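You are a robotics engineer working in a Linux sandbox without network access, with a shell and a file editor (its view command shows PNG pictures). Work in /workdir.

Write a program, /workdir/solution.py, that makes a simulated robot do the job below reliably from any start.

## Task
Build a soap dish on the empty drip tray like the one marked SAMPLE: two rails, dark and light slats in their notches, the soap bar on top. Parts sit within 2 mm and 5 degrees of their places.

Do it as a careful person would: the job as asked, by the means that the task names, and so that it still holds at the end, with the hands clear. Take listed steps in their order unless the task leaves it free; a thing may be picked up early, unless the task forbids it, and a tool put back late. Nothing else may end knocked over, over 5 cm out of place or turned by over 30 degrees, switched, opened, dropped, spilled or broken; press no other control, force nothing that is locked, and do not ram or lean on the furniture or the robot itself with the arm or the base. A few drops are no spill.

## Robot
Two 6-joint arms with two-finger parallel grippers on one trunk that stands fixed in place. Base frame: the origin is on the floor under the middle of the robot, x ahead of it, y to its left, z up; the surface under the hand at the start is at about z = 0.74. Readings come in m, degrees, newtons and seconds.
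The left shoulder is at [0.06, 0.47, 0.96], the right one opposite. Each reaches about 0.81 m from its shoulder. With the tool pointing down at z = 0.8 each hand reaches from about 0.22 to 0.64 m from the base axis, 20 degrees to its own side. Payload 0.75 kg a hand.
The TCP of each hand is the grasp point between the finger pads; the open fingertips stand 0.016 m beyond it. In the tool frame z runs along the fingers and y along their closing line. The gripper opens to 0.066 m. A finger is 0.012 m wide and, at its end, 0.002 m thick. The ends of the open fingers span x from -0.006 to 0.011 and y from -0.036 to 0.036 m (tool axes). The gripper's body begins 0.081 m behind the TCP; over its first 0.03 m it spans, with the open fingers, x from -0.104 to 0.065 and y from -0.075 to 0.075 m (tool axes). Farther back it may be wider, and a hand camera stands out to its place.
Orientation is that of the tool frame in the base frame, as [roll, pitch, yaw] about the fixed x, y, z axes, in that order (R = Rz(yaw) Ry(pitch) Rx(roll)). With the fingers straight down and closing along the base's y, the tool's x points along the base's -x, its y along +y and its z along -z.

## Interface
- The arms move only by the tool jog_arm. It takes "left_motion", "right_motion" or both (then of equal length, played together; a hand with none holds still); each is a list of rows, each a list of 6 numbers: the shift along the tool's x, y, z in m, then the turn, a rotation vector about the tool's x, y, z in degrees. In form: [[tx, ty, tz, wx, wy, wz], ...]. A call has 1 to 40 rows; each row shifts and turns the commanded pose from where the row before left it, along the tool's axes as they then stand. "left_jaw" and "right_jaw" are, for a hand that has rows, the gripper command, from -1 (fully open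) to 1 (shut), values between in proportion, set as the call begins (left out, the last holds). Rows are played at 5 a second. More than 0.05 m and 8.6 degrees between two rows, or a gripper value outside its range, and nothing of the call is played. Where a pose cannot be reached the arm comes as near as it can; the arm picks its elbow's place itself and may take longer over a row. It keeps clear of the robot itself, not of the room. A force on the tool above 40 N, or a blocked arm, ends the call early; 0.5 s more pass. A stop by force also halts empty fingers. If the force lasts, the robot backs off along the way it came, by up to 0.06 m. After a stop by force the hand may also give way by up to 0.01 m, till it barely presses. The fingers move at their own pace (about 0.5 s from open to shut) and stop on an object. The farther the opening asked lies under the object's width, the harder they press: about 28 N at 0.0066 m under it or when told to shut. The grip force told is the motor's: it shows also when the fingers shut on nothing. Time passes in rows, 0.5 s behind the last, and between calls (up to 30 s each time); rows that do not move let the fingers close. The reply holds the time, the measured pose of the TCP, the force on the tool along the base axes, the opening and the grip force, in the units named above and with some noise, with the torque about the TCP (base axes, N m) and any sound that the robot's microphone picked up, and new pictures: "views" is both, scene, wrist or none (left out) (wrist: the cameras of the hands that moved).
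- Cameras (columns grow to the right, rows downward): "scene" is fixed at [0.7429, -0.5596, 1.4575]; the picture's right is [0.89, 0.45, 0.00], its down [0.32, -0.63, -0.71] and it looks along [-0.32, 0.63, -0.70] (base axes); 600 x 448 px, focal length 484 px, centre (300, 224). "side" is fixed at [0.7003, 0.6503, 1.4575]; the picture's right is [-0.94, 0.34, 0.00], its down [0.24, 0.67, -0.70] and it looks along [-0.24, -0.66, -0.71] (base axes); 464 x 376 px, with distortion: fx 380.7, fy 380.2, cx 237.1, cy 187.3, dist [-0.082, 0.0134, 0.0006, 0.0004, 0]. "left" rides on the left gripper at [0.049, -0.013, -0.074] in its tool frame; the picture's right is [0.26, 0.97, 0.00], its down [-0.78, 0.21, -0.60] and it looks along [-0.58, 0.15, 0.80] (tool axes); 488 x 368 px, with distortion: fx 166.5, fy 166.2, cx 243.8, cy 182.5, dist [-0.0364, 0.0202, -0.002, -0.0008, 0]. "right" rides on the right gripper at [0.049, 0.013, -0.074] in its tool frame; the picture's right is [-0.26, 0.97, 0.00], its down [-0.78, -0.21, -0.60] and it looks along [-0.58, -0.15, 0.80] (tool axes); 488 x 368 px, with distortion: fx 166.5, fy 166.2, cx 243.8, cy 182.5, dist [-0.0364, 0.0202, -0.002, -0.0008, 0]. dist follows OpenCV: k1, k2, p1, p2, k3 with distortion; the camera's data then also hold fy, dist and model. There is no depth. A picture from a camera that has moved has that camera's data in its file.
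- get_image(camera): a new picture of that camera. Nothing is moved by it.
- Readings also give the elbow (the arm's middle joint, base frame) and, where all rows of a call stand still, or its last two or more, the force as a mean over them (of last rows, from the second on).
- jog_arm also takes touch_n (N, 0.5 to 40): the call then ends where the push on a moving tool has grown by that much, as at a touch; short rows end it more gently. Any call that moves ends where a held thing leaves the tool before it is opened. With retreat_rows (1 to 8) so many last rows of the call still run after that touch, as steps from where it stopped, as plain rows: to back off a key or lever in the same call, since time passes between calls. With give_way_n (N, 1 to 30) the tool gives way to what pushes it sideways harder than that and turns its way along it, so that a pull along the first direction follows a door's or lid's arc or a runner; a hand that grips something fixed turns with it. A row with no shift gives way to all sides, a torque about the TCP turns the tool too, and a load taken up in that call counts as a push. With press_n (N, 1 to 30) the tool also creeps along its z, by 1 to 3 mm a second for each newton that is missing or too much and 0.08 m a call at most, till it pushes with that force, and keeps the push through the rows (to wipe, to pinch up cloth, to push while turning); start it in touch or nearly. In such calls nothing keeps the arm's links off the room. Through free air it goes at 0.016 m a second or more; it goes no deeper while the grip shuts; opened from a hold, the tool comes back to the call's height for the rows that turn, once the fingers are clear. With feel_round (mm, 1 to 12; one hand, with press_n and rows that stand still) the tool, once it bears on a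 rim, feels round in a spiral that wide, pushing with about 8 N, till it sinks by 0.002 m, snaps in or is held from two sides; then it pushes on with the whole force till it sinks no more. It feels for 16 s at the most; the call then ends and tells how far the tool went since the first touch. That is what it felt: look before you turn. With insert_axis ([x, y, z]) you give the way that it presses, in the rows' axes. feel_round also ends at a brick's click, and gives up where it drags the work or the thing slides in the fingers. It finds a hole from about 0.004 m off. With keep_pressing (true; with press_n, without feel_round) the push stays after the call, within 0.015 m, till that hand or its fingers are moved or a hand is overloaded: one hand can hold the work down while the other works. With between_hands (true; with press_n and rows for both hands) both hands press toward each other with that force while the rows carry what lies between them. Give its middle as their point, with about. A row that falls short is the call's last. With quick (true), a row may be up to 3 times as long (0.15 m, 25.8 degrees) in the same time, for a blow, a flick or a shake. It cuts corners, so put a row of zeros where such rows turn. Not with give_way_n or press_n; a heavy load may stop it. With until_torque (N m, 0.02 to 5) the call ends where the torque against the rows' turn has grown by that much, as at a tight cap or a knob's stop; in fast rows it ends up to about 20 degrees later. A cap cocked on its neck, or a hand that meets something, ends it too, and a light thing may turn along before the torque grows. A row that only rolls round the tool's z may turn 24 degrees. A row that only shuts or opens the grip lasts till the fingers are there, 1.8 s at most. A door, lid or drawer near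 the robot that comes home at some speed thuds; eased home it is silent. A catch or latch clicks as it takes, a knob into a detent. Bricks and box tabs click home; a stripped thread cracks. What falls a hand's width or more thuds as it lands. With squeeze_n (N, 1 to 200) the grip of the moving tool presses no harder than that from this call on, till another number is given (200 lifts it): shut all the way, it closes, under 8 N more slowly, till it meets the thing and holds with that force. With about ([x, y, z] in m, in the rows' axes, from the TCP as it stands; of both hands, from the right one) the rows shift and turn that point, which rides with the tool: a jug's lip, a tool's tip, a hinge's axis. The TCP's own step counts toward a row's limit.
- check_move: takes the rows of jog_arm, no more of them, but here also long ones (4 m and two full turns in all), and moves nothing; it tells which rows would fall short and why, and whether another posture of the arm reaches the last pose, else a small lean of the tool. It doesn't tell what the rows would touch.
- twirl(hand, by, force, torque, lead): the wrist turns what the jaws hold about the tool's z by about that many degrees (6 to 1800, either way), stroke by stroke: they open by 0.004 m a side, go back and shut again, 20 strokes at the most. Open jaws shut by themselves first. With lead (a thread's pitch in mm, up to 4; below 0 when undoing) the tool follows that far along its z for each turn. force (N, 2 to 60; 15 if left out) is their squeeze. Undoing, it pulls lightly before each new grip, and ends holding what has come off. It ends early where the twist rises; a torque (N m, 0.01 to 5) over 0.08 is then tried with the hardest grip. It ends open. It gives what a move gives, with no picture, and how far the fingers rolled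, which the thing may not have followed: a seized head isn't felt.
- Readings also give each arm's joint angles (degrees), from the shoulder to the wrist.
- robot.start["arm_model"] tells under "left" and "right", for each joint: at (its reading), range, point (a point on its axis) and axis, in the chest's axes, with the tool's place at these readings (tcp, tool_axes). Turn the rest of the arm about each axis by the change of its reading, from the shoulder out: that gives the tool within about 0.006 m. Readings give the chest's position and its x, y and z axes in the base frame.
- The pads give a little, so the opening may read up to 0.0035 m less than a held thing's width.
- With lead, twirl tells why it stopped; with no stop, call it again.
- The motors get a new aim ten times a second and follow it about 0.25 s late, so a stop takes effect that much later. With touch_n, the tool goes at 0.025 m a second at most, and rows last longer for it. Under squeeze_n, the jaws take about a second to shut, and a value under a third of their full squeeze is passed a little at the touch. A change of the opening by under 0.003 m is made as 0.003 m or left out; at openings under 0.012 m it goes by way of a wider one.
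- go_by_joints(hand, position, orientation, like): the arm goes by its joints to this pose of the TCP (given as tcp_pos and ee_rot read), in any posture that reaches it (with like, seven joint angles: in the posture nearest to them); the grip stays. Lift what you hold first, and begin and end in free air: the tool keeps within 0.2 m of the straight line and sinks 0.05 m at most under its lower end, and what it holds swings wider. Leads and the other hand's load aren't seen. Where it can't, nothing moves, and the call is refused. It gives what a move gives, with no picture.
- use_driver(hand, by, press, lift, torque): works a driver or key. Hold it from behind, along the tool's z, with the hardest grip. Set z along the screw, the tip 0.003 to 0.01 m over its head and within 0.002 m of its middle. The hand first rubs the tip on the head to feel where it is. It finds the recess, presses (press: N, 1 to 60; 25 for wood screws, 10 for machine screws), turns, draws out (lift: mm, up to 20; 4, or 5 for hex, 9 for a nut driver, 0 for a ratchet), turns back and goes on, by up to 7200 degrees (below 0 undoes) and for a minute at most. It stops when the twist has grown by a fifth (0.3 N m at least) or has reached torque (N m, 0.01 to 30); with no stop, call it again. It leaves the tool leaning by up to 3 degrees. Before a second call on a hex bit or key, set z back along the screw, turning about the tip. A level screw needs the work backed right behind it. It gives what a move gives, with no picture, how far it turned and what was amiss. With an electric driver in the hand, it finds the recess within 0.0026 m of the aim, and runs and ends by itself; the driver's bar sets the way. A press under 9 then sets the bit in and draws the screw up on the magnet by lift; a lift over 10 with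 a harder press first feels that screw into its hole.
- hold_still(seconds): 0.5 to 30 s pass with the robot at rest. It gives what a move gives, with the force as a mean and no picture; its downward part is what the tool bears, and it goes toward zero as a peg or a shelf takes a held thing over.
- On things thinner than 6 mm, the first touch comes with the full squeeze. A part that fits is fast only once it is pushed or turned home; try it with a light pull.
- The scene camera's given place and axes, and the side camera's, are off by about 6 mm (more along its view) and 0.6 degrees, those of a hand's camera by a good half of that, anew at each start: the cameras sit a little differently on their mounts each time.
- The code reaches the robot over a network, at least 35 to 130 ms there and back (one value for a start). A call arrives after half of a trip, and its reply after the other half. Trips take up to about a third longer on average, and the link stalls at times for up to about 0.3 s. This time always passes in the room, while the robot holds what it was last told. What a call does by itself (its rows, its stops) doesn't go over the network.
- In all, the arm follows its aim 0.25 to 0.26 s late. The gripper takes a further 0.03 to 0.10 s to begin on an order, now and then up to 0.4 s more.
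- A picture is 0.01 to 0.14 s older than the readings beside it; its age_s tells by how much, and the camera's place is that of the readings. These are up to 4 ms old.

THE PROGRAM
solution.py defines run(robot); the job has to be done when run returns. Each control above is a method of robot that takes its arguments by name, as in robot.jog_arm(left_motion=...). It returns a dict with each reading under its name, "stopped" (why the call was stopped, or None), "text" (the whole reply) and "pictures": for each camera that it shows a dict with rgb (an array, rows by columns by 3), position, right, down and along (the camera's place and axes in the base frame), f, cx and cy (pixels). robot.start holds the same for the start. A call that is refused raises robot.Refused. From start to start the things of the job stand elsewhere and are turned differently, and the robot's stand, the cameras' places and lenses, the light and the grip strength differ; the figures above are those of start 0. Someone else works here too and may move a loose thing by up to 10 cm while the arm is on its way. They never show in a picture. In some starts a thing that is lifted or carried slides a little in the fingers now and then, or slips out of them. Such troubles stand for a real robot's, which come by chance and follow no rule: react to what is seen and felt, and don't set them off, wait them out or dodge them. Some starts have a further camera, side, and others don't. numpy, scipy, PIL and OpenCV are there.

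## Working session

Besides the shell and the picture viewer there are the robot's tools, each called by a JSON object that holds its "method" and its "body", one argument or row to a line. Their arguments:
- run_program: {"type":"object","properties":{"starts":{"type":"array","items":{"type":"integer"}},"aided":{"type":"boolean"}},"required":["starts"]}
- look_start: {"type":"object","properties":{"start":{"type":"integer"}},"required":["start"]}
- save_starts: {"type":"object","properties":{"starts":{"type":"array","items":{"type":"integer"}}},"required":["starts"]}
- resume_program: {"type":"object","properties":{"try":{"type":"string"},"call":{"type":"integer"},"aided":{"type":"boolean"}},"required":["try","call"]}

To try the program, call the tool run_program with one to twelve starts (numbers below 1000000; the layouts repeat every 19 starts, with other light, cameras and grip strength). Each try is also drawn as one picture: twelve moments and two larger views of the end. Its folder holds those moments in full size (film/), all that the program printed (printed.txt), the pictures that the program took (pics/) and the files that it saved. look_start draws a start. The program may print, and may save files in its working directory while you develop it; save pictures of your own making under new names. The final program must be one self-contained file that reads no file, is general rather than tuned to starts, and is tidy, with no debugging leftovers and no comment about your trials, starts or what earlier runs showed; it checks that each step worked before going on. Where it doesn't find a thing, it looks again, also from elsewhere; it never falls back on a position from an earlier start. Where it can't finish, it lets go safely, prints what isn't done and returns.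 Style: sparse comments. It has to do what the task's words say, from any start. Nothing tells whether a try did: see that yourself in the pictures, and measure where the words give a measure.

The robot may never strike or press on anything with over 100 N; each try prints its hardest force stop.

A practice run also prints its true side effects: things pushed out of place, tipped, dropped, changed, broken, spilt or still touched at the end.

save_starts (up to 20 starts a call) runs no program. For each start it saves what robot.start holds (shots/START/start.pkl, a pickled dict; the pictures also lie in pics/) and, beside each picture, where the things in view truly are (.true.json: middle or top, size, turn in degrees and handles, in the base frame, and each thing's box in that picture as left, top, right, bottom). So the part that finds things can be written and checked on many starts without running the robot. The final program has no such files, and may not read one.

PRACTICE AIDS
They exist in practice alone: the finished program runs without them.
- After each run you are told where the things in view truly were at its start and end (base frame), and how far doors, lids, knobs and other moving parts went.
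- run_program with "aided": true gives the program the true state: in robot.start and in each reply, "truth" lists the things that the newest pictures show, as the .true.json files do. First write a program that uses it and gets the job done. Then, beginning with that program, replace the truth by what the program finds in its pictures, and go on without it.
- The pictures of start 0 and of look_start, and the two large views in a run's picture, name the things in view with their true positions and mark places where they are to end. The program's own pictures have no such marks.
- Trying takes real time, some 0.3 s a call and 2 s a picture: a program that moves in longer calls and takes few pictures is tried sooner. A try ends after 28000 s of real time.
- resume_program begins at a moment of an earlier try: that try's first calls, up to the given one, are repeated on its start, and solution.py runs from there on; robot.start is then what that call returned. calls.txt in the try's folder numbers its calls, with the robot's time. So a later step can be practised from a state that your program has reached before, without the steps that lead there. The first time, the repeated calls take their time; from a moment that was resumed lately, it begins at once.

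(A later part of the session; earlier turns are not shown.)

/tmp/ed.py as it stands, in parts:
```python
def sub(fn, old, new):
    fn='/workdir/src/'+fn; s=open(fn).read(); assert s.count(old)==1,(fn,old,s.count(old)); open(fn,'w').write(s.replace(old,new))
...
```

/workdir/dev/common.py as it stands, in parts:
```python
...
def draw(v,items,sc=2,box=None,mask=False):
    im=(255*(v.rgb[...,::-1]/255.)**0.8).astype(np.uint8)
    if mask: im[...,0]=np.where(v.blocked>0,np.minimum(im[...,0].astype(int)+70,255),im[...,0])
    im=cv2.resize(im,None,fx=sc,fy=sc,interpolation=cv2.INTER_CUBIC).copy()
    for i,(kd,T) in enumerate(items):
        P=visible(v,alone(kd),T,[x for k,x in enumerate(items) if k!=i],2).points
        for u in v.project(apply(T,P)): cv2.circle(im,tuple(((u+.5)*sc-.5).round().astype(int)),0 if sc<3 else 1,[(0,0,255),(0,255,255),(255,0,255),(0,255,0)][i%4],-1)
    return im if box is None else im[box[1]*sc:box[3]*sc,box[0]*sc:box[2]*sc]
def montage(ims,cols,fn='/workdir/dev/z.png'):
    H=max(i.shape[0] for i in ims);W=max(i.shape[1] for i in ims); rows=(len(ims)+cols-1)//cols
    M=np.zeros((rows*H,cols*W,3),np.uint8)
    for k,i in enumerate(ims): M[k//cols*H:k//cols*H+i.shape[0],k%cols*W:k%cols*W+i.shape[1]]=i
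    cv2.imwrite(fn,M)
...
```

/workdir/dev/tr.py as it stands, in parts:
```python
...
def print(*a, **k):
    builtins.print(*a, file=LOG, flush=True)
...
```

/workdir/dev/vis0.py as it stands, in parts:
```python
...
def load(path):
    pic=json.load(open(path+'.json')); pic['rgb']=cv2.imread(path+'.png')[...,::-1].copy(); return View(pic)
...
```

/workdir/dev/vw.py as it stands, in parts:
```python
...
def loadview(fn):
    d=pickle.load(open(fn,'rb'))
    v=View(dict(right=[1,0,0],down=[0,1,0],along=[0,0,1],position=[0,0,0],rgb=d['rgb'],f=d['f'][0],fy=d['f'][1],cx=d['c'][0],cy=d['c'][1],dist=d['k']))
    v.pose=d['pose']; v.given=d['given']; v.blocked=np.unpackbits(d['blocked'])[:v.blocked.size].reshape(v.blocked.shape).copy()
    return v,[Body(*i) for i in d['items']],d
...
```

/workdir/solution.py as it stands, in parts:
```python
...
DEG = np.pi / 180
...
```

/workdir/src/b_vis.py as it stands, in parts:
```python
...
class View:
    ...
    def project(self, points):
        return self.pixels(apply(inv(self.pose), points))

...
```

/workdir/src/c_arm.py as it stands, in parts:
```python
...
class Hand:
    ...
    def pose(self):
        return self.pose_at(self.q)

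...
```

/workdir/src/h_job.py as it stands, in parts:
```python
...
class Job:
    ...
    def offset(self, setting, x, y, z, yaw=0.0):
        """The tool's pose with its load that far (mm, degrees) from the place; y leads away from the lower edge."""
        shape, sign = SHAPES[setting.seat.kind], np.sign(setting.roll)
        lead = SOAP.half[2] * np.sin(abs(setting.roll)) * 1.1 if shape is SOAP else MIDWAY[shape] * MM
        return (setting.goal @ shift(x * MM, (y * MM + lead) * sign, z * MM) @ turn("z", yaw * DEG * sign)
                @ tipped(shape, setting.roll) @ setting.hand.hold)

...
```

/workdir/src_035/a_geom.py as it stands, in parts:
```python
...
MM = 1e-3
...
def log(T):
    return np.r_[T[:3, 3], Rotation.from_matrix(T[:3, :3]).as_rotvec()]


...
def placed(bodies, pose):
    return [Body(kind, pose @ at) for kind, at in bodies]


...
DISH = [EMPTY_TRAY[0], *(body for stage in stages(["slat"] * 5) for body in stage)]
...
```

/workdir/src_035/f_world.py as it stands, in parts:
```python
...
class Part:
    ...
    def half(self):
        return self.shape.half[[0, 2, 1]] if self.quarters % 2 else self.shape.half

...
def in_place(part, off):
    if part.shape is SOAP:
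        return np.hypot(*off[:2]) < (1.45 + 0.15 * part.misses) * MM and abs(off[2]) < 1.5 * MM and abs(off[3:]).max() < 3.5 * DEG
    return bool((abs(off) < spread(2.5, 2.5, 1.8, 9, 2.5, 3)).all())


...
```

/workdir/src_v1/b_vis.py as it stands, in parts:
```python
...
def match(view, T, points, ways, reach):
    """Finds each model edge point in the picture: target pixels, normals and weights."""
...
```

```bash
cd /workdir; cat > dev/soap.py <<'E'
import re,glob,sys,numpy as np
np.set_printoptions(precision=2,suppress=True,linewidth=170)
rows=[]
vec=lambda s:[float(x) for x in s.split()]
for fn in sorted(sum((glob.glob('runs/%s_start*/log.txt'%r) for r in sys.argv[1:]),[])):
    cur=None
    for l in open(fn,errors='ignore'):
        m=re.match(r'MOVE \d+ t\d+ soap \[(.*?)\] (\w) c\S+ a(\S+) l(\S+) p(\S+) SEAT .* r(\S+)',l)
        if l.startswith('MOVE'): cur=m and dict(run=fn[5:-8],hand=m[2],a=float(m[3]),l=float(m[4]),p=float(m[5]),roll=float(m[6]))
        if not cur: continue
        if l.startswith('refit'): cur['roll']=float(l.split()[-1])
        m=re.match(r'  step \[(.*?)\]',l)
        if m: cur['step']=vec(m[1])
        m=re.match(r'  held soap .*tip \[(.*?)\].* tilt (\d+) d \[(.*?)\]',l)
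        if m: cur['tip']=vec(m[1]); cur['tilt']=int(m[2]); cur['hd']=vec(m[3])
        m=re.match(r'  seat soap agree (\S+) \[(.*?)\] \S* TRUE \[(.*?)\] (\S+) tilt (\d+) d \[(.*?)\]',l)
        if m and 'step' in cur and float(m[1])>0.5:
            s=np.sign(cur['roll']); fit=vec(m[2]); true=vec(m[3]); d=vec(m[6]); yaw=float(m[4])
            # vision offset in the base frame
            vis=np.array(true[:2])+d[:2]
            rows.append((abs(cur['roll']),cur['p']*s,cur['tilt'],cur['tip'][2],*cur['step'],*vis,*true[:2],1 if cur['hand']=='l' else -1,cur['run']))
            cur=None
rows.sort()
print('roll pick tilt tipz | step x y z | vis X Y | true X Y  hand')
for r in rows: print('%5.1f %4.0f %3d %5.1f | %5.1f %5.1f %4.1f | %5.1f %5.1f | %3.0f %3.0f %2d %s'%r)
E
python3 dev/soap.py 031 034 035 036
```

```text
roll pick tilt tipz | step x y z | vis X Y | true X Y  hand
  0.1    0   0  -1.7 |  -0.2  -0.2  1.4 |  -0.8  -0.3 |  -1   0  1 034_start67
  0.1   -0   1  -0.3 |   0.1  -0.1  2.7 |  -0.1   0.2 |   0   1 -1 035_start509
  0.1   -0   1   6.6 |  -0.3   0.1  0.7 |  -0.1   0.1 |   1   0 -1 034_start72
  0.1    5   3  -1.1 |   0.0   0.1  0.5 |   0.2   0.7 |   1   0 -1 034_start69
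  0.1   10   2  -1.5 |  -0.2   0.0  2.4 |   0.4  -0.3 |   1   1  1 034_start68
  1.6   -0   2  -1.8 |   0.2   0.3  2.1 |   0.4   0.8 |   0   0 -1 035_start73
  3.1   -0   3  -1.3 |   0.3   0.4  2.1 |   0.1   0.5 |   0   1 -1 035_start206
  6.1   -0   7   1.3 |   0.2   0.3  1.7 |   0.3   0.4 |   1   1 -1 034_start71
  7.6   -0   7  -1.4 |   0.2  -0.0  1.5 |   0.8   0.6 |   0   0 -1 035_start74
  7.6   -0   7  -1.2 |  -0.2   0.3  0.6 |   1.1  -0.3 |   1   0 -1 035_start812
  7.6    0   8  -2.1 |   0.0   0.3  2.1 |   1.3  -0.5 |   2   0  1 031_start57
  7.6    0   8  -1.8 |  -0.5  -0.3  1.1 |  -0.5   0.0 |   0   0  1 031_start63
  7.6    5   7  -0.4 |   0.6  -0.0  1.5 |   0.3   1.3 |   1   1 -1 031_start33
  7.6   10  12   0.7 |   0.3  -0.2  1.5 |   0.4  -0.7 |   0   0  1 031_start60
  8.1    5   9  -1.4 |  -0.3  -0.4  0.6 |   0.1   0.0 |   0   0 -1 036_start33
  9.1    0   9  -2.1 |   0.4   0.0  3.0 |   0.2  -0.1 |   0   0  1 035_start307
  9.1   -0   9  -1.5 |  -0.2   0.5  2.3 |   0.6   0.5 |   1   0 -1 035_start913
  9.1   -0   9  -1.1 |  -0.5   0.1  1.8 |   0.5   0.1 |  -1  -1 -1 031_start58
  9.1   -0   9  -1.1 |   0.0   0.1  0.2 |  -0.4   0.6 |  -1   1 -1 034_start61
  9.1   -0   9  -0.1 |  -0.4  -0.2  1.6 |   0.1  -0.7 |   1   0 -1 031_start36
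  9.1   -0   9   0.7 |  -0.1   0.3  1.4 |   0.9   0.5 |   1   0 -1 031_start62
  9.1   -0  10  -0.6 |   0.1   0.2  1.6 |  -0.1   0.3 |   0   0 -1 035_start610
  9.1   -0  10   3.7 |  -0.0  -0.5  0.8 |  -0.5  -0.1 |  -1   1 -1 034_start64
 10.6    0  10  -1.2 |  -0.4  -0.2  0.5 |  -0.5   0.2 |   0   0  1 034_start75
 10.6   -0  10   4.6 |  -0.1   0.2  0.2 |   0.4   0.4 |   0   0 -1 036_start711
 10.6    0  11   0.0 |  -0.3  -0.0  0.5 |   0.3  -0.1 |   1  -1  1 034_start65
 10.6   -0  11   1.7 |   0.3  -0.1  1.5 |  -1.4   0.0 |  -1   0 -1 035_start711
 12.1  -15   3   1.7 |  -0.0  -0.1  2.2 |  -0.7   0.3 |  -1   1  1 036_start47
 12.1    0  11   0.2 |   0.0   0.2  1.2 |   0.6   0.3 |   0   1  1 034_start66
 12.1    0  12  -2.4 |  -0.3   0.0  0.6 |   1.2  -0.4 |   1   0  1 036_start60
 12.1    0  12   0.3 |  -0.4   0.1  1.6 |   1.1   0.4 |   1   0  1 036_start711
 12.1   -0  12   1.0 |  -0.3   0.1  1.5 |   0.4  -0.1 |   0   0 -1 034_start70
 13.6    0  13  -2.2 |   0.3   0.2  0.8 |   1.3  -0.2 |   1  -1  1 036_start123
 13.6    0  13  -2.1 |  -0.4  -0.1  1.5 |   0.9   0.8 |   1   2  1 036_start28
 13.6    0  13  -2.1 |  -0.1  -0.2  1.1 |  -0.1  -0.1 |   0   0  1 035_start408
 13.6    0  13  -1.9 |   0.3   0.3  2.9 |   2.1  -0.4 |   2   0  1 036_start123
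 13.6    0  13  -1.6 |  -0.4   0.3  0.6 |   0.3   0.2 |   1   1  1 035_start104
 13.6    0  13  -1.5 |  -0.1   0.4  1.0 |   1.8   0.3 |   2   0  1 036_start123
 13.6    0  13  -1.5 |   0.1  -0.2  0.7 |   0.2  -0.4 |  -1   0  1 035_start123
 13.6    0  13   0.0 |   0.5  -0.1  2.4 |   1.1  -0.7 |   1  -1  1 031_start59
 15.1    0  15  -2.3 |  -0.2   0.4  2.5 |   2.0  -0.3 |   1   0  1 036_start47
 15.1    0  15  -1.9 |  -0.0  -0.5  1.3 |  -0.1   0.9 |   0   0  1 031_start32
```

```bash
cd /workdir; grep -a -h "^  seat" runs/03[1456]_start*/log.txt | awk '$4<0.66' | sort -u -k2,4 | sort -k4 -n | cut -c1-150
```

```text
  seat dark agree 0.13 [-0.   0.  -0.   0.  -0.1  0. ]  TRUE [24. 63. 22.] -42.0 tilt 16 d [-24. -11.  -3.] 42.0
  seat dark agree 0.15 [-0.4 -0.2  1.8 -0.2 -0.4  0.3]  TRUE [ 14. -56.  26.] -8.0 tilt 31 d [-14.4   3.8  -5.2] 8.3
  seat soap agree 0.25 [-1.1 -0.9  0.   0.  -0.   0.7] v117 TRUE [-7. -2. 41.] -100.0 tilt 10 d [ 7.9  0.9 -1. ] 10.7
  seat dark agree 0.30 [ 0.2  0.5 -1.3 -0.6 -0.  -0. ] v087 TRUE [ 0. 52. 21.] 0.0 tilt 18 d [ 0.2  0.5 -3.3] -0.0
  seat dark agree 0.31 [ 0.2  1.  -1.3 -0.3 -0.5 -0.1] v098 TRUE [  0. -51.  21.] -1.0 tilt 26 d [ 0.2  0.  -3.3] 0.9
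  seat dark agree 0.35 [-0.3 -4.8 -1.1 24.4  3.4 -5.1]  TRUE [ 14. -56.  26.] -8.0 tilt 31 d [-14.3  -0.8  -8.1] 3.7
  seat light agree 0.35 [-0.4 -0.5  0.7  0.2 -0.2 -0.3]  TRUE [ -1. -27.  22.] -3.0 tilt 5 d [ 0.6  0.5 -2.3] 2.7
  seat dark agree 0.36 [-0.1  0.  -1.6 -0.2  0.  -0. ] v045 TRUE [ 0. -1. 21.] 180.0 tilt 26 d [-0.1  1.  -3.6] -0.0
  seat rail agree 0.37 [ 0.1 -1.1  0.3  0.3 -0.   0.1] v039 TRUE [25. -1. 13.] -90.0 tilt 20 d [ 0.9  0.9 -2.7] 0.1
  seat dark agree 0.45 [-0.1  0.7 -0.6 -0.2 -0.1 -0.2] v106 TRUE [ -1. -52.  21.] -1.0 tilt 30 d [ 0.9  0.7 -2.6] 0.8
  seat dark agree 0.46 [ 0.3 -0.1 -1.4 -0.   0.2  0. ] v045 TRUE [-1.  0. 21.] 0.0 tilt 26 d [ 1.3 -0.1 -3.4] 0.0
  seat dark agree 0.53 [ 0.2 -0.1  0.4 -0.1  0.1 -0.2]  TRUE [ 0. 52. 19.] -2.0 tilt 0 d [ 1.1 -0.1  0.4] 0.8
  seat dark agree 0.57 [ 0.  -0.1 -0.1  0.  -0.  -0. ]  TRUE [ 1. 51. 19.] -180.0 tilt 0 d [-1.   0.9 -0.1] -0.0
  seat dark agree 0.65 [ 0.2  0.   0.2 -0.   0.1 -0. ]  TRUE [ 0. 53. 19.] 180.0 tilt 0 d [ 0.2 -1.   0.2] -0.0
```

```bash
cd /workdir; cat > /tmp/e3.py <<'E'
import sys; sys.path.insert(0,'/tmp')
from ed import *
sub('h_job.py','SOAP.half[2] * np.sin(abs(setting.roll)) * 1.1 if','SOAP.half[2] * min(abs(setting.roll), 10.5 * DEG) if')
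sub('f_world.py','(1.45 + 0.15 * part.misses)','(1.35 + 0.15 * part.misses)')
E
python3 /tmp/e3.py; dev/final.sh; python3 -c "import solution"; cp solution.py /workdir/dev/final_a.py; python3 -c "print([(s,s%19) for s in range(1007,1026)])"
```

```text
unused globals ['run']
unused attributes set()
1881 lines; longest 143 False False
[(1007, 0), (1008, 1), (1009, 2), (1010, 3), (1011, 4), (1012, 5), (1013, 6), (1014, 7), (1015, 8), (1016, 9), (1017, 10), (1018, 11), (1019, 12), (1020, 13), (1021, 14), (1022, 15), (1023, 16), (1024, 17), (1025, 18)]
```

{"method": "run_program", "body": {
  "starts": [1007,1008,1009,1010,1011,1012,1013,1014,1015,1016]
}}

```text
start 1007: the program ran to its end; ended at 861 s after 358 calls; force stops 0; side effects: none; picture: runs/037_start1007/film.png
truly, at the start (base frame, m): notched rail middle [0.331, 0.098, 0.75], turned -72.0 degrees; notched rail middle [0.608, -0.191, 0.75], turned -53.0 degrees; dark slat middle [0.439, -0.175, 0.749], turned -52.0 degrees; light slat middle [0.7, 0.274, 0.749], turned -101.0 degrees; dark slat middle [0.425, 0.038, 0.749], turned -49.0 degrees; light slat middle [0.687, 0.173, 0.749], turned 15.0 degrees; dark slat middle [0.526, 0.232, 0.749], turned -30.0 degrees; spearmint soap bar middle [0.388, 0.244, 0.752], turned 6.0 degrees; drip tray middle [0.588, 0.03, 0.748], turned -90.0 degrees; rosemary scent bottle middle [0.448, -0.305, 0.788], turned -87.0 degrees; spearmint scent bottle middle [0.538, -0.285, 0.788], turned -86.0 degrees
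truly, at the end (base frame, m): notched rail middle [0.561, 0.031, 0.758], turned -90.0 degrees; notched rail middle [0.615, 0.031, 0.758], turned 90.0 degrees; dark slat middle [0.589, -0.021, 0.767], turned 0.0 degrees; light slat middle [0.589, 0.005, 0.767], turned 0.0 degrees; dark slat middle [0.589, 0.031, 0.767], turned 0.0 degrees; light slat middle [0.589, 0.057, 0.767], turned 0.0 degrees; dark slat middle [0.588, 0.083, 0.767], turned 0.0 degrees; spearmint soap bar middle [0.589, 0.031, 0.788], turned -90.0 degrees; rosemary scent bottle middle [0.448, -0.305, 0.788], turned -87.0 degrees; spearmint scent bottle middle [0.538, -0.285, 0.788], turned -86.0 degrees; eucalyptus scent bottle middle [0.633, -0.315, 0.788], turned -96.0 degrees
The soap dish is built.

start 1008: the program ran to its end; ended at 852 s after 333 calls; force stops 0; side effects: none; picture: runs/037_start1008/film.png
truly, at the start (base frame, m): notched rail middle [0.319, 0.049, 0.75], turned 111.0 degrees; notched rail middle [0.595, -0.181, 0.75], turned -172.0 degrees; dark slat middle [0.351, 0.218, 0.749], turned -147.0 degrees; light slat middle [0.443, 0.03, 0.749], turned -122.0 degrees; dark slat middle [0.588, 0.162, 0.749], turned -107.0 degrees; light slat middle [0.459, 0.203, 0.749], turned 128.0 degrees; dark slat middle [0.368, -0.198, 0.749], turned -75.0 degrees; spearmint soap bar middle [0.416, -0.097, 0.752], turned 15.0 degrees; rosemary scent bottle middle [0.448, -0.355, 0.788], turned -87.0 degrees; drip tray middle [0.588, -0.02, 0.748], turned -90.0 degrees; spearmint scent bottle middle [0.538, -0.335, 0.788], turned -86.0 degrees; eucalyptus scent bottle middle [0.633, -0.365, 0.788], turned -96.0 degrees
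truly, at the end (base frame, m): notched rail middle [0.616, -0.018, 0.758], turned 90.0 degrees; notched rail middle [0.562, -0.019, 0.758], turned -90.0 degrees; dark slat middle [0.589, 0.033, 0.767], turned 0.0 degrees; light slat middle [0.589, 0.007, 0.767], turned 0.0 degrees; dark slat middle [0.589, -0.071, 0.767], turned 1.0 degrees; light slat middle [0.589, -0.045, 0.767], turned -180.0 degrees; dark slat middle [0.589, -0.019, 0.767], turned 1.0 degrees; spearmint soap bar middle [0.589, -0.019, 0.788], turned 90.0 degrees; rosemary scent bottle middle [0.448, -0.355, 0.788], turned -87.0 degrees; spearmint scent bottle middle [0.538, -0.335, 0.788], turned -86.0 degrees; eucalyptus scent bottle middle [0.633, -0.365, 0.788], turned -96.0 degrees
The soap dish is built.

start 1009: the program ran to its end; ended at 838 s after 321 calls; force stops 0; side effects: none; picture: runs/037_start1009/film.png
truly, at the start (base frame, m): notched rail middle [0.323, -0.141, 0.75], turned -171.0 degrees; notched rail middle [0.412, -0.275, 0.75], turned 36.0 degrees; dark slat middle [0.379, 0.148, 0.749], turned -60.0 degrees; light slat middle [0.732, 0.199, 0.749], turned -61.0 degrees; dark slat middle [0.349, 0.036, 0.749], turned -80.0 degrees; light slat middle [0.651, 0.166, 0.749], turned -115.0 degrees; dark slat middle [0.404, 0.25, 0.749], turned -25.0 degrees; spearmint soap bar middle [0.475, 0.142, 0.752], turned -13.0 degrees; drip tray middle [0.588, -0.02, 0.748], turned -90.0 degrees; rosemary scent bottle middle [0.448, -0.355, 0.788], turned -87.0 degrees; spearmint scent bottle middle [0.538, -0.335, 0.788], turned -86.0 degrees
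truly, at the end (base frame, m): notched rail middle [0.561, -0.02, 0.758], turned 90.0 degrees; notched rail middle [0.616, -0.02, 0.758], turned -90.0 degrees; dark slat middle [0.589, 0.032, 0.767], turned 180.0 degrees; light slat middle [0.588, 0.006, 0.767], turned 0.0 degrees; dark slat middle [0.588, -0.02, 0.767], turned 180.0 degrees; light slat middle [0.588, -0.046, 0.767], turned 180.0 degrees; dark slat middle [0.588, -0.072, 0.767], turned 180.0 degrees; spearmint soap bar middle [0.588, -0.02, 0.788], turned -90.0 degrees; rosemary scent bottle middle [0.448, -0.355, 0.788], turned -87.0 degrees; spearmint scent bottle middle [0.538, -0.335, 0.788], turned -86.0 degrees; eucalyptus scent bottle middle [0.633, -0.365, 0.788], turned -96.0 degrees
The soap dish is built.

start 1010: the program ran to its end; ended at 777 s after 284 calls; force stops 0; side effects: none; picture: runs/037_start1010/film.png
truly, at the start (base frame, m): notched rail middle [0.456, -0.133, 0.75], turned -57.0 degrees; notched rail middle [0.369, -0.101, 0.75], turned -96.0 degrees; dark slat middle [0.329, 0.183, 0.749], turned 93.0 degrees; light slat middle [0.694, 0.216, 0.749], turned -126.0 degrees; dark slat middle [0.431, 0.083, 0.749], turned -111.0 degrees; light slat middle [0.579, -0.199, 0.749], turned -52.0 degrees; dark slat middle [0.304, 0.009, 0.749], turned -39.0 degrees; spearmint soap bar middle [0.555, 0.251, 0.752], turned 152.0 degrees; rosemary scent bottle middle [0.448, -0.305, 0.788], turned -87.0 degrees; spearmint scent bottle middle [0.538, -0.285, 0.788], turned -86.0 degrees; drip tray middle [0.588, 0.03, 0.748], turned -90.0 degrees; eucalyptus scent bottle middle [0.633, -0.315, 0.788], turned -96.0 degrees
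truly, at the end (base frame, m): notched rail middle [0.616, 0.031, 0.758], turned -90.0 degrees; notched rail middle [0.562, 0.031, 0.758], turned -90.0 degrees; dark slat middle [0.589, 0.083, 0.767], turned 0.0 degrees; light slat middle [0.589, 0.057, 0.767], turned -180.0 degrees; dark slat middle [0.589, 0.031, 0.767], turned 0.0 degrees; light slat middle [0.589, 0.005, 0.767], turned 0.0 degrees; dark slat middle [0.59, -0.021, 0.767], turned -179.0 degrees; spearmint soap bar middle [0.589, 0.03, 0.788], turned 90.0 degrees; rosemary scent bottle middle [0.448, -0.305, 0.788], turned -87.0 degrees; spearmint scent bottle middle [0.538, -0.285, 0.788], turned -86.0 degrees; eucalyptus scent bottle middle [0.633, -0.315, 0.788], turned -96.0 degrees
The soap dish is built.

start 1011: the program ran to its end; ended at 843 s after 325 calls; force stops 0; side effects: none; picture: runs/037_start1011/film.png
truly, at the start (base frame, m): notched rail middle [0.534, -0.178, 0.75], turned 17.0 degrees; notched rail middle [0.49, -0.002, 0.75], turned 92.0 degrees; dark slat middle [0.355, 0.06, 0.749], turned -10.0 degrees; light slat middle [0.428, 0.159, 0.749], turned -88.0 degrees; dark slat middle [0.351, 0.228, 0.749], turned 45.0 degrees; light slat middle [0.517, 0.216, 0.749], turned 20.0 degrees; dark slat middle [0.314, -0.117, 0.749], turned 66.0 degrees; spearmint soap bar middle [0.516, 0.136, 0.752], turned 143.0 degrees; drip tray middle [0.588, -0.02, 0.748], turned -90.0 degrees; rosemary scent bottle middle [0.448, -0.355, 0.788], turned -87.0 degrees
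truly, at the end (base frame, m): notched rail middle [0.561, -0.019, 0.758], turned 90.0 degrees; notched rail middle [0.615, -0.018, 0.758], turned 90.0 degrees; dark slat middle [0.588, -0.071, 0.767], turned 0.0 degrees; light slat middle [0.588, 0.007, 0.767], turned 0.0 degrees; dark slat middle [0.589, 0.033, 0.767], turned 0.0 degrees; light slat middle [0.588, -0.044, 0.767], turned 0.0 degrees; dark slat middle [0.588, -0.018, 0.767], turned -180.0 degrees; spearmint soap bar middle [0.588, -0.018, 0.788], turned -90.0 degrees; rosemary scent bottle middle [0.448, -0.355, 0.788], turned -87.0 degrees; spearmint scent bottle middle [0.538, -0.335, 0.788], turned -86.0 degrees; eucalyptus scent bottle middle [0.633, -0.365, 0.788], turned -96.0 degrees
The soap dish is built.

start 1012: the program ran to its end; ended at 832 s after 316 calls; force stops 0; side effects: none; picture: runs/037_start1012/film.png
truly, at the start (base frame, m): notched rail middle [0.324, -0.174, 0.75], turned -7.0 degrees; notched rail middle [0.587, -0.216, 0.75], turned 58.0 degrees; dark slat middle [0.456, -0.002, 0.749], turned -130.0 degrees; light slat middle [0.473, 0.144, 0.749], turned 28.0 degrees; dark slat middle [0.561, 0.225, 0.749], turned -29.0 degrees; light slat middle [0.46, -0.163, 0.749], turned 143.0 degrees; dark slat middle [0.318, -0.032, 0.749], turned 7.0 degrees; spearmint soap bar middle [0.674, 0.195, 0.752], turned -69.0 degrees; rosemary scent bottle middle [0.448, -0.355, 0.788], turned -87.0 degrees; drip tray middle [0.588, -0.02, 0.748], turned -90.0 degrees; spearmint scent bottle middle [0.538, -0.335, 0.788], turned -86.0 degrees
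truly, at the end (base frame, m): notched rail middle [0.562, -0.02, 0.758], turned -90.0 degrees; notched rail middle [0.616, -0.02, 0.758], turned 90.0 degrees; dark slat middle [0.588, -0.02, 0.767], turned 180.0 degrees; light slat middle [0.589, 0.006, 0.767], turned 0.0 degrees; dark slat middle [0.589, 0.032, 0.767], turned 0.0 degrees; light slat middle [0.588, -0.046, 0.767], turned 0.0 degrees; dark slat middle [0.589, -0.072, 0.767], turned 180.0 degrees; spearmint soap bar middle [0.588, -0.019, 0.788], turned 90.0 degrees; rosemary scent bottle middle [0.448, -0.355, 0.788], turned -87.0 degrees; spearmint scent bottle middle [0.538, -0.335, 0.788], turned -86.0 degrees; eucalyptus scent bottle middle [0.633, -0.365, 0.788], turned -96.0 degrees
The soap dish is built.

start 1013: the program ran to its end; ended at 754 s after 291 calls; force stops 0; side effects: none; picture: runs/037_start1013/film.png
truly, at the start (base frame, m): notched rail middle [0.518, -0.157, 0.75], turned -163.0 degrees; notched rail middle [0.348, -0.139, 0.75], turned 62.0 degrees; dark slat middle [0.427, 0.129, 0.749], turned -61.0 degrees; light slat middle [0.573, 0.292, 0.749], turned -143.0 degrees; dark slat middle [0.355, 0.177, 0.749], turned 98.0 degrees; light slat middle [0.439, -0.044, 0.749], turned -89.0 degrees; dark slat middle [0.296, 0.119, 0.749], turned 81.0 degrees; spearmint soap bar middle [0.416, 0.299, 0.752], turned -79.0 degrees; rosemary scent bottle middle [0.448, -0.305, 0.788], turned -87.0 degrees; drip tray middle [0.588, 0.03, 0.748], turned -90.0 degrees; spearmint scent bottle middle [0.538, -0.285, 0.788], turned -86.0 degrees
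truly, at the end (base frame, m): notched rail middle [0.616, 0.029, 0.758], turned 90.0 degrees; notched rail middle [0.562, 0.029, 0.758], turned 90.0 degrees; dark slat middle [0.59, 0.081, 0.767], turned 0.0 degrees; light slat middle [0.589, 0.055, 0.767], turned -180.0 degrees; dark slat middle [0.589, 0.029, 0.767], turned 0.0 degrees; light slat middle [0.59, 0.003, 0.767], turned -180.0 degrees; dark slat middle [0.59, -0.023, 0.767], turned 0.0 degrees; spearmint soap bar middle [0.589, 0.028, 0.788], turned 90.0 degrees; rosemary scent bottle middle [0.448, -0.305, 0.788], turned -87.0 degrees; spearmint scent bottle middle [0.538, -0.285, 0.788], turned -86.0 degrees; eucalyptus scent bottle middle [0.633, -0.315, 0.788], turned -96.0 degrees
The soap dish is built.

start 1014: the program ran to its end; ended at 780 s after 315 calls; force stops 0; side effects: none; picture: runs/037_start1014/film.png
truly, at the start (base frame, m): notched rail middle [0.33, -0.155, 0.75], turned 139.0 degrees; notched rail middle [0.496, -0.034, 0.75], turned -83.0 degrees; dark slat middle [0.484, 0.087, 0.749], turned 56.0 degrees; light slat middle [0.516, 0.222, 0.749], turned -93.0 degrees; dark slat middle [0.423, 0.223, 0.749], turned -179.0 degrees; light slat middle [0.368, -0.032, 0.749], turned 86.0 degrees; dark slat middle [0.323, 0.029, 0.749], turned -71.0 degrees; spearmint soap bar middle [0.62, 0.131, 0.752], turned -45.0 degrees; rosemary scent bottle middle [0.448, -0.355, 0.788], turned -87.0 degrees; spearmint scent bottle middle [0.538, -0.335, 0.788], turned -86.0 degrees; drip tray middle [0.588, -0.02, 0.748], turned -90.0 degrees; eucalyptus scent bottle middle [0.633, -0.365, 0.788], turned -96.0 degrees
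truly, at the end (base frame, m): notched rail middle [0.616, -0.02, 0.758], turned 90.0 degrees; notched rail middle [0.562, -0.019, 0.758], turned -90.0 degrees; dark slat middle [0.588, -0.071, 0.767], turned 0.0 degrees; light slat middle [0.589, 0.007, 0.767], turned 0.0 degrees; dark slat middle [0.589, 0.032, 0.767], turned 180.0 degrees; light slat middle [0.589, -0.045, 0.767], turned 0.0 degrees; dark slat middle [0.589, -0.019, 0.767], turned 180.0 degrees; spearmint soap bar middle [0.588, -0.019, 0.788], turned 90.0 degrees; rosemary scent bottle middle [0.448, -0.355, 0.788], turned -87.0 degrees; spearmint scent bottle middle [0.538, -0.335, 0.788], turned -86.0 degrees; eucalyptus scent bottle middle [0.633, -0.365, 0.788], turned -96.0 degrees
The soap dish is built.

start 1015: the program ran to its end; ended at 733 s after 288 calls; force stops 0; side effects: none; picture: runs/037_start1015/film.png
truly, at the start (base frame, m): notched rail middle [0.368, -0.207, 0.75], turned -114.0 degrees; notched rail middle [0.497, -0.228, 0.75], turned 176.0 degrees; dark slat middle [0.388, -0.07, 0.749], turned -180.0 degrees; light slat middle [0.541, 0.248, 0.749], turned -135.0 degrees; dark slat middle [0.447, 0.004, 0.749], turned 127.0 degrees; light slat middle [0.334, 0.134, 0.749], turned -2.0 degrees; dark slat middle [0.466, 0.153, 0.749], turned 102.0 degrees; spearmint soap bar middle [0.576, 0.131, 0.752], turned -155.0 degrees; rosemary scent bottle middle [0.448, -0.355, 0.788], turned -87.0 degrees; drip tray middle [0.588, -0.02, 0.748], turned -90.0 degrees; spearmint scent bottle middle [0.538, -0.335, 0.788], turned -86.0 degrees
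truly, at the end (base frame, m): notched rail middle [0.615, -0.02, 0.758], turned 90.0 degrees; notched rail middle [0.561, -0.02, 0.758], turned -90.0 degrees; dark slat middle [0.589, -0.02, 0.767], turned 180.0 degrees; light slat middle [0.589, 0.006, 0.767], turned 180.0 degrees; dark slat middle [0.589, -0.072, 0.767], turned 0.0 degrees; light slat middle [0.589, -0.046, 0.767], turned 180.0 degrees; dark slat middle [0.589, 0.032, 0.767], turned -180.0 degrees; spearmint soap bar middle [0.587, -0.02, 0.788], turned 90.0 degrees; rosemary scent bottle middle [0.448, -0.355, 0.788], turned -87.0 degrees; spearmint scent bottle middle [0.538, -0.335, 0.788], turned -86.0 degrees; eucalyptus scent bottle middle [0.633, -0.365, 0.788], turned -96.0 degrees
The soap dish is built.

start 1016: the program ran to its end; ended at 926 s after 377 calls; force stops 0; side effects: none; picture: runs/037_start1016/film.png
truly, at the start (base frame, m): notched rail middle [0.383, -0.133, 0.75], turned 18.0 degrees; notched rail middle [0.514, 0.003, 0.75], turned 93.0 degrees; dark slat middle [0.376, 0.299, 0.749], turned 141.0 degrees; light slat middle [0.512, 0.156, 0.749], turned -122.0 degrees; dark slat middle [0.377, 0.203, 0.749], turned -93.0 degrees; light slat middle [0.497, 0.264, 0.749], turned 37.0 degrees; dark slat middle [0.347, -0.007, 0.749], turned -2.0 degrees; spearmint soap bar middle [0.685, 0.319, 0.752], turned -104.0 degrees; rosemary scent bottle middle [0.498, -0.255, 0.788], turned -87.0 degrees; spearmint scent bottle middle [0.588, -0.235, 0.788], turned -86.0 degrees
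truly, at the end (base frame, m): notched rail middle [0.665, 0.079, 0.758], turned -91.0 degrees; notched rail middle [0.611, 0.081, 0.758], turned 89.0 degrees; dark slat middle [0.639, 0.132, 0.767], turned -1.0 degrees; light slat middle [0.638, 0.054, 0.767], turned -1.0 degrees; dark slat middle [0.638, 0.08, 0.767], turned 179.0 degrees; light slat middle [0.638, 0.106, 0.767], turned -1.0 degrees; dark slat middle [0.638, 0.028, 0.767], turned -1.0 degrees; spearmint soap bar middle [0.638, 0.082, 0.788], turned 89.0 degrees; rosemary scent bottle middle [0.498, -0.255, 0.788], turned -87.0 degrees; spearmint scent bottle middle [0.588, -0.235, 0.788], turned -86.0 degrees
The soap dish is built.
```

```bash
cd /workdir; python3 - <<'E'
import pickle
d=pickle.load(open('runs/036_start28/v130.pkl','rb'))
for t in d['truth']: print(t)
E
cat dev/vw.py | head -40; ls runs/037_start1016/pics | tail -6
```

```text
{'name': 'notched rail', 'centre': [0.665, 0.08, 0.758], 'size': [0.128, 0.01, 0.02], 'yaw': -91.0, 'tilt': 0, 'foot_top_z': [0.748, 0.768]}
{'name': 'notched rail', 'centre': [0.611, 0.081, 0.758], 'size': [0.128, 0.01, 0.02], 'yaw': 89.0, 'tilt': 0, 'foot_top_z': [0.748, 0.768]}
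{'name': 'dark slat', 'centre': [0.638, 0.132, 0.767], 'size': [0.088, 0.011, 0.018], 'yaw': -2.0, 'tilt': 0, 'foot_top_z': [0.758, 0.776]}
{'name': 'light slat', 'centre': [0.638, 0.054, 0.767], 'size': [0.088, 0.011, 0.018], 'yaw': 178.0, 'tilt': 0, 'foot_top_z': [0.758, 0.776]}
{'name': 'dark slat', 'centre': [0.638, 0.08, 0.767], 'size': [0.088, 0.011, 0.018], 'yaw': 178.0, 'tilt': 0, 'foot_top_z': [0.758, 0.776]}
{'name': 'light slat', 'centre': [0.638, 0.106, 0.767], 'size': [0.088, 0.011, 0.018], 'yaw': -2.0, 'tilt': 0, 'foot_top_z': [0.758, 0.776]}
{'name': 'dark slat', 'centre': [0.638, 0.028, 0.767], 'size': [0.088, 0.011, 0.018], 'yaw': -2.0, 'tilt': 0, 'foot_top_z': [0.758, 0.776]}
{'name': 'spearmint soap bar', 'centre': [0.639, 0.082, 0.788], 'size': [0.078, 0.054, 0.024], 'yaw': 90.0, 'tilt': 0, 'foot_top_z': [0.776, 0.8]}
{'name': 'drip tray', 'centre': [0.638, 0.08, 0.748], 'size': [0.148, 0.096, 0.016], 'yaw': -91.0, 'tilt': 0, 'foot_top_z': [0.74, 0.756]}
{'name': 'sample soap dish', 'centre': [0.836, 0.158, 0.786], 'size': [0.16, 0.13, 0.092], 'yaw': -108.0, 'tilt': 0, 'foot_top_z': [0.74, 0.832]}
{'name': 'rosemary scent bottle', 'centre': [0.498, -0.255, 0.788], 'size': [0.04, 0.04, 0.096], 'yaw': -87.0, 'tilt': 0, 'foot_top_z': [0.74, 0.836]}
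{'name': 'spearmint scent bottle', 'centre': [0.588, -0.235, 0.788], 'size': [0.04, 0.04, 0.096], 'yaw': -86.0, 'tilt': 0, 'foot_top_z': [0.74, 0.836]}
{'name': 'eucalyptus scent bottle', 'centre': [0.683, -0.265, 0.788], 'size': [0.04, 0.04, 0.096], 'yaw': -96.0, 'tilt': 0, 'foot_top_z': [0.74, 0.836]}
# usage: vw.py run_dir n n n ... [-s scale] [-c cols] [-b x0,y0,x1,y1] [-r raw]
exec(open('/workdir/dev/common.py').read())
import argparse
def loadview(fn):
    d=pickle.load(open(fn,'rb'))
    v=View(dict(right=[1,0,0],down=[0,1,0],along=[0,0,1],position=[0,0,0],rgb=d['rgb'],f=d['f'][0],fy=d['f'][1],cx=d['c'][0],cy=d['c'][1],dist=d['k']))
    v.pose=d['pose']; v.given=d['given']; v.blocked=np.unpackbits(d['blocked'])[:v.blocked.size].reshape(v.blocked.shape).copy()
    return v,[Body(*i) for i in d['items']],d
if __name__=='__main__' and 'vw.py' in sys.argv[0]:
    ap=argparse.ArgumentParser(); ap.add_argument('run'); ap.add_argument('n',nargs='+',type=int); ap.add_argument('-s',type=int,default=1); ap.add_argument('-c',type=int,default=3); ap.add_argument('-b'); ap.add_argument('-r',action='store_true')
    a=ap.parse_args(); ims=[]
    for n in a.n:
        v,items,d=loadview(f'{a.run}/v{n:03d}.pkl'); im=draw(v,[] if a.r else items,a.s,a.b and list(map(int,a.b.split(',')))).copy()
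        cv2.putText(im,f'{n} {d["tag"]}',(4,14),0,.5,(255,255,255)); ims.append(im)
    montage(ims,min(a.c,len(ims)))
416_left.json
416_left.png
421_left.json
421_left.png
424_left.json
424_left.png
```

View /workdir/runs/037_start1016/film.png

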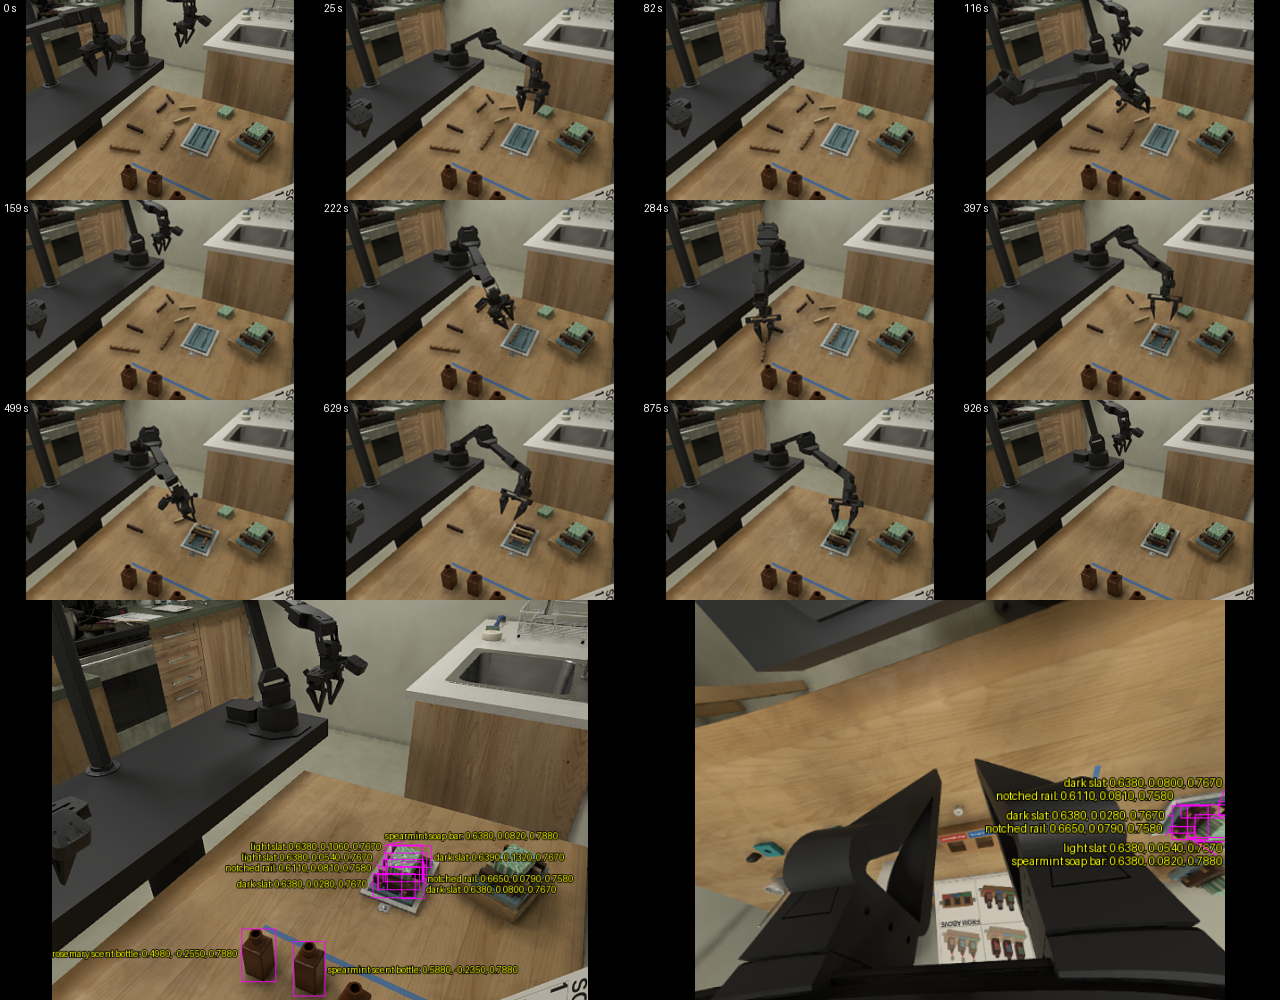

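```bash
cd /workdir; cat dev/common.py | head -40; cat > dev/t60.py <<'E'
exec(open('/workdir/dev/vw.py').read().split("if __name__")[0])
import glob,os
cases=[]
for run in sorted(glob.glob('runs/03[1456]_start*')):
    if not os.path.exists(run+'/log.txt'): continue
    seen=set()
    L=[l for l in open(run+'/log.txt',errors='ignore')]
    for k,l in enumerate(L):
        if l.startswith('  seat soap') and not L[k-1].startswith('  seat soap') and float(l.split()[3])>0.6 and 'tilt 0' in l:
            tr=[x.split()[-1] for x in L[max(k-5,0):k] if x.startswith('  tray')][-2:]
            if len(tr)==2: cases.append((run,tr))
pickle.dump(cases,open('dev/soapcases.pkl','wb')); print(len(cases))
run,tr=[c for c in cases if '036_start28' in c[0]][0]
ims=[]
for n in tr:
    v,items,d=loadview(f'{run}/{n}.pkl')
    c=v.project(d['tray'][:3,3][None]+[0,0,0.02])[0].astype(int); box=[c[0]-100,max(c[1]-85,0),c[0]+100,max(c[1]-85,0)+170]
    print((v.pose[:3,3]-d['tray'][:3,3])/MM)
    ims.append(draw(v,[],3,box).copy()); ims.append(draw(v,placed(DISH,d['tray']),3,box).copy())
montage(ims,2)
E
python3 dev/t60.py
```

```text
import sys,pickle,json,time,glob,os
for f in sorted(glob.glob('/workdir/src/[%s]_*.py'%os.environ.get('SRC','a-z'))): exec(compile(open(f).read(),f,'exec'))
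np.set_printoptions(precision=2,suppress=True,linewidth=170)
U=np.array([1e3]*3+[1/DEG]*3)
def draw(v,items,sc=2,box=None,mask=False):
    im=(255*(v.rgb[...,::-1]/255.)**0.8).astype(np.uint8)
    if mask: im[...,0]=np.where(v.blocked>0,np.minimum(im[...,0].astype(int)+70,255),im[...,0])
    im=cv2.resize(im,None,fx=sc,fy=sc,interpolation=cv2.INTER_CUBIC).copy()
    for i,(kd,T) in enumerate(items):
        P=visible(v,alone(kd),T,[x for k,x in enumerate(items) if k!=i],2).points
        for u in v.project(apply(T,P)): cv2.circle(im,tuple(((u+.5)*sc-.5).round().astype(int)),0 if sc<3 else 1,[(0,0,255),(0,255,255),(255,0,255),(0,255,0)][i%4],-1)
    return im if box is None else im[box[1]*sc:box[3]*sc,box[0]*sc:box[2]*sc]
def montage(ims,cols,fn='/workdir/dev/z.png'):
    H=max(i.shape[0] for i in ims);W=max(i.shape[1] for i in ims); rows=(len(ims)+cols-1)//cols
    M=np.zeros((rows*H,cols*W,3),np.uint8)
    for k,i in enumerate(ims): M[k//cols*H:k//cols*H+i.shape[0],k%cols*W:k%cols*W+i.shape[1]]=i
    cv2.imwrite(fn,M)
def readpose(r,h): return frame(Rotation.from_euler('xyz',r[h+'_ee_rot'],degrees=True).as_matrix(),r[h+'_tcp_pos'])
42
[ -6.96  76.86 190.11]
[-55.16  10.75 152.94]
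```

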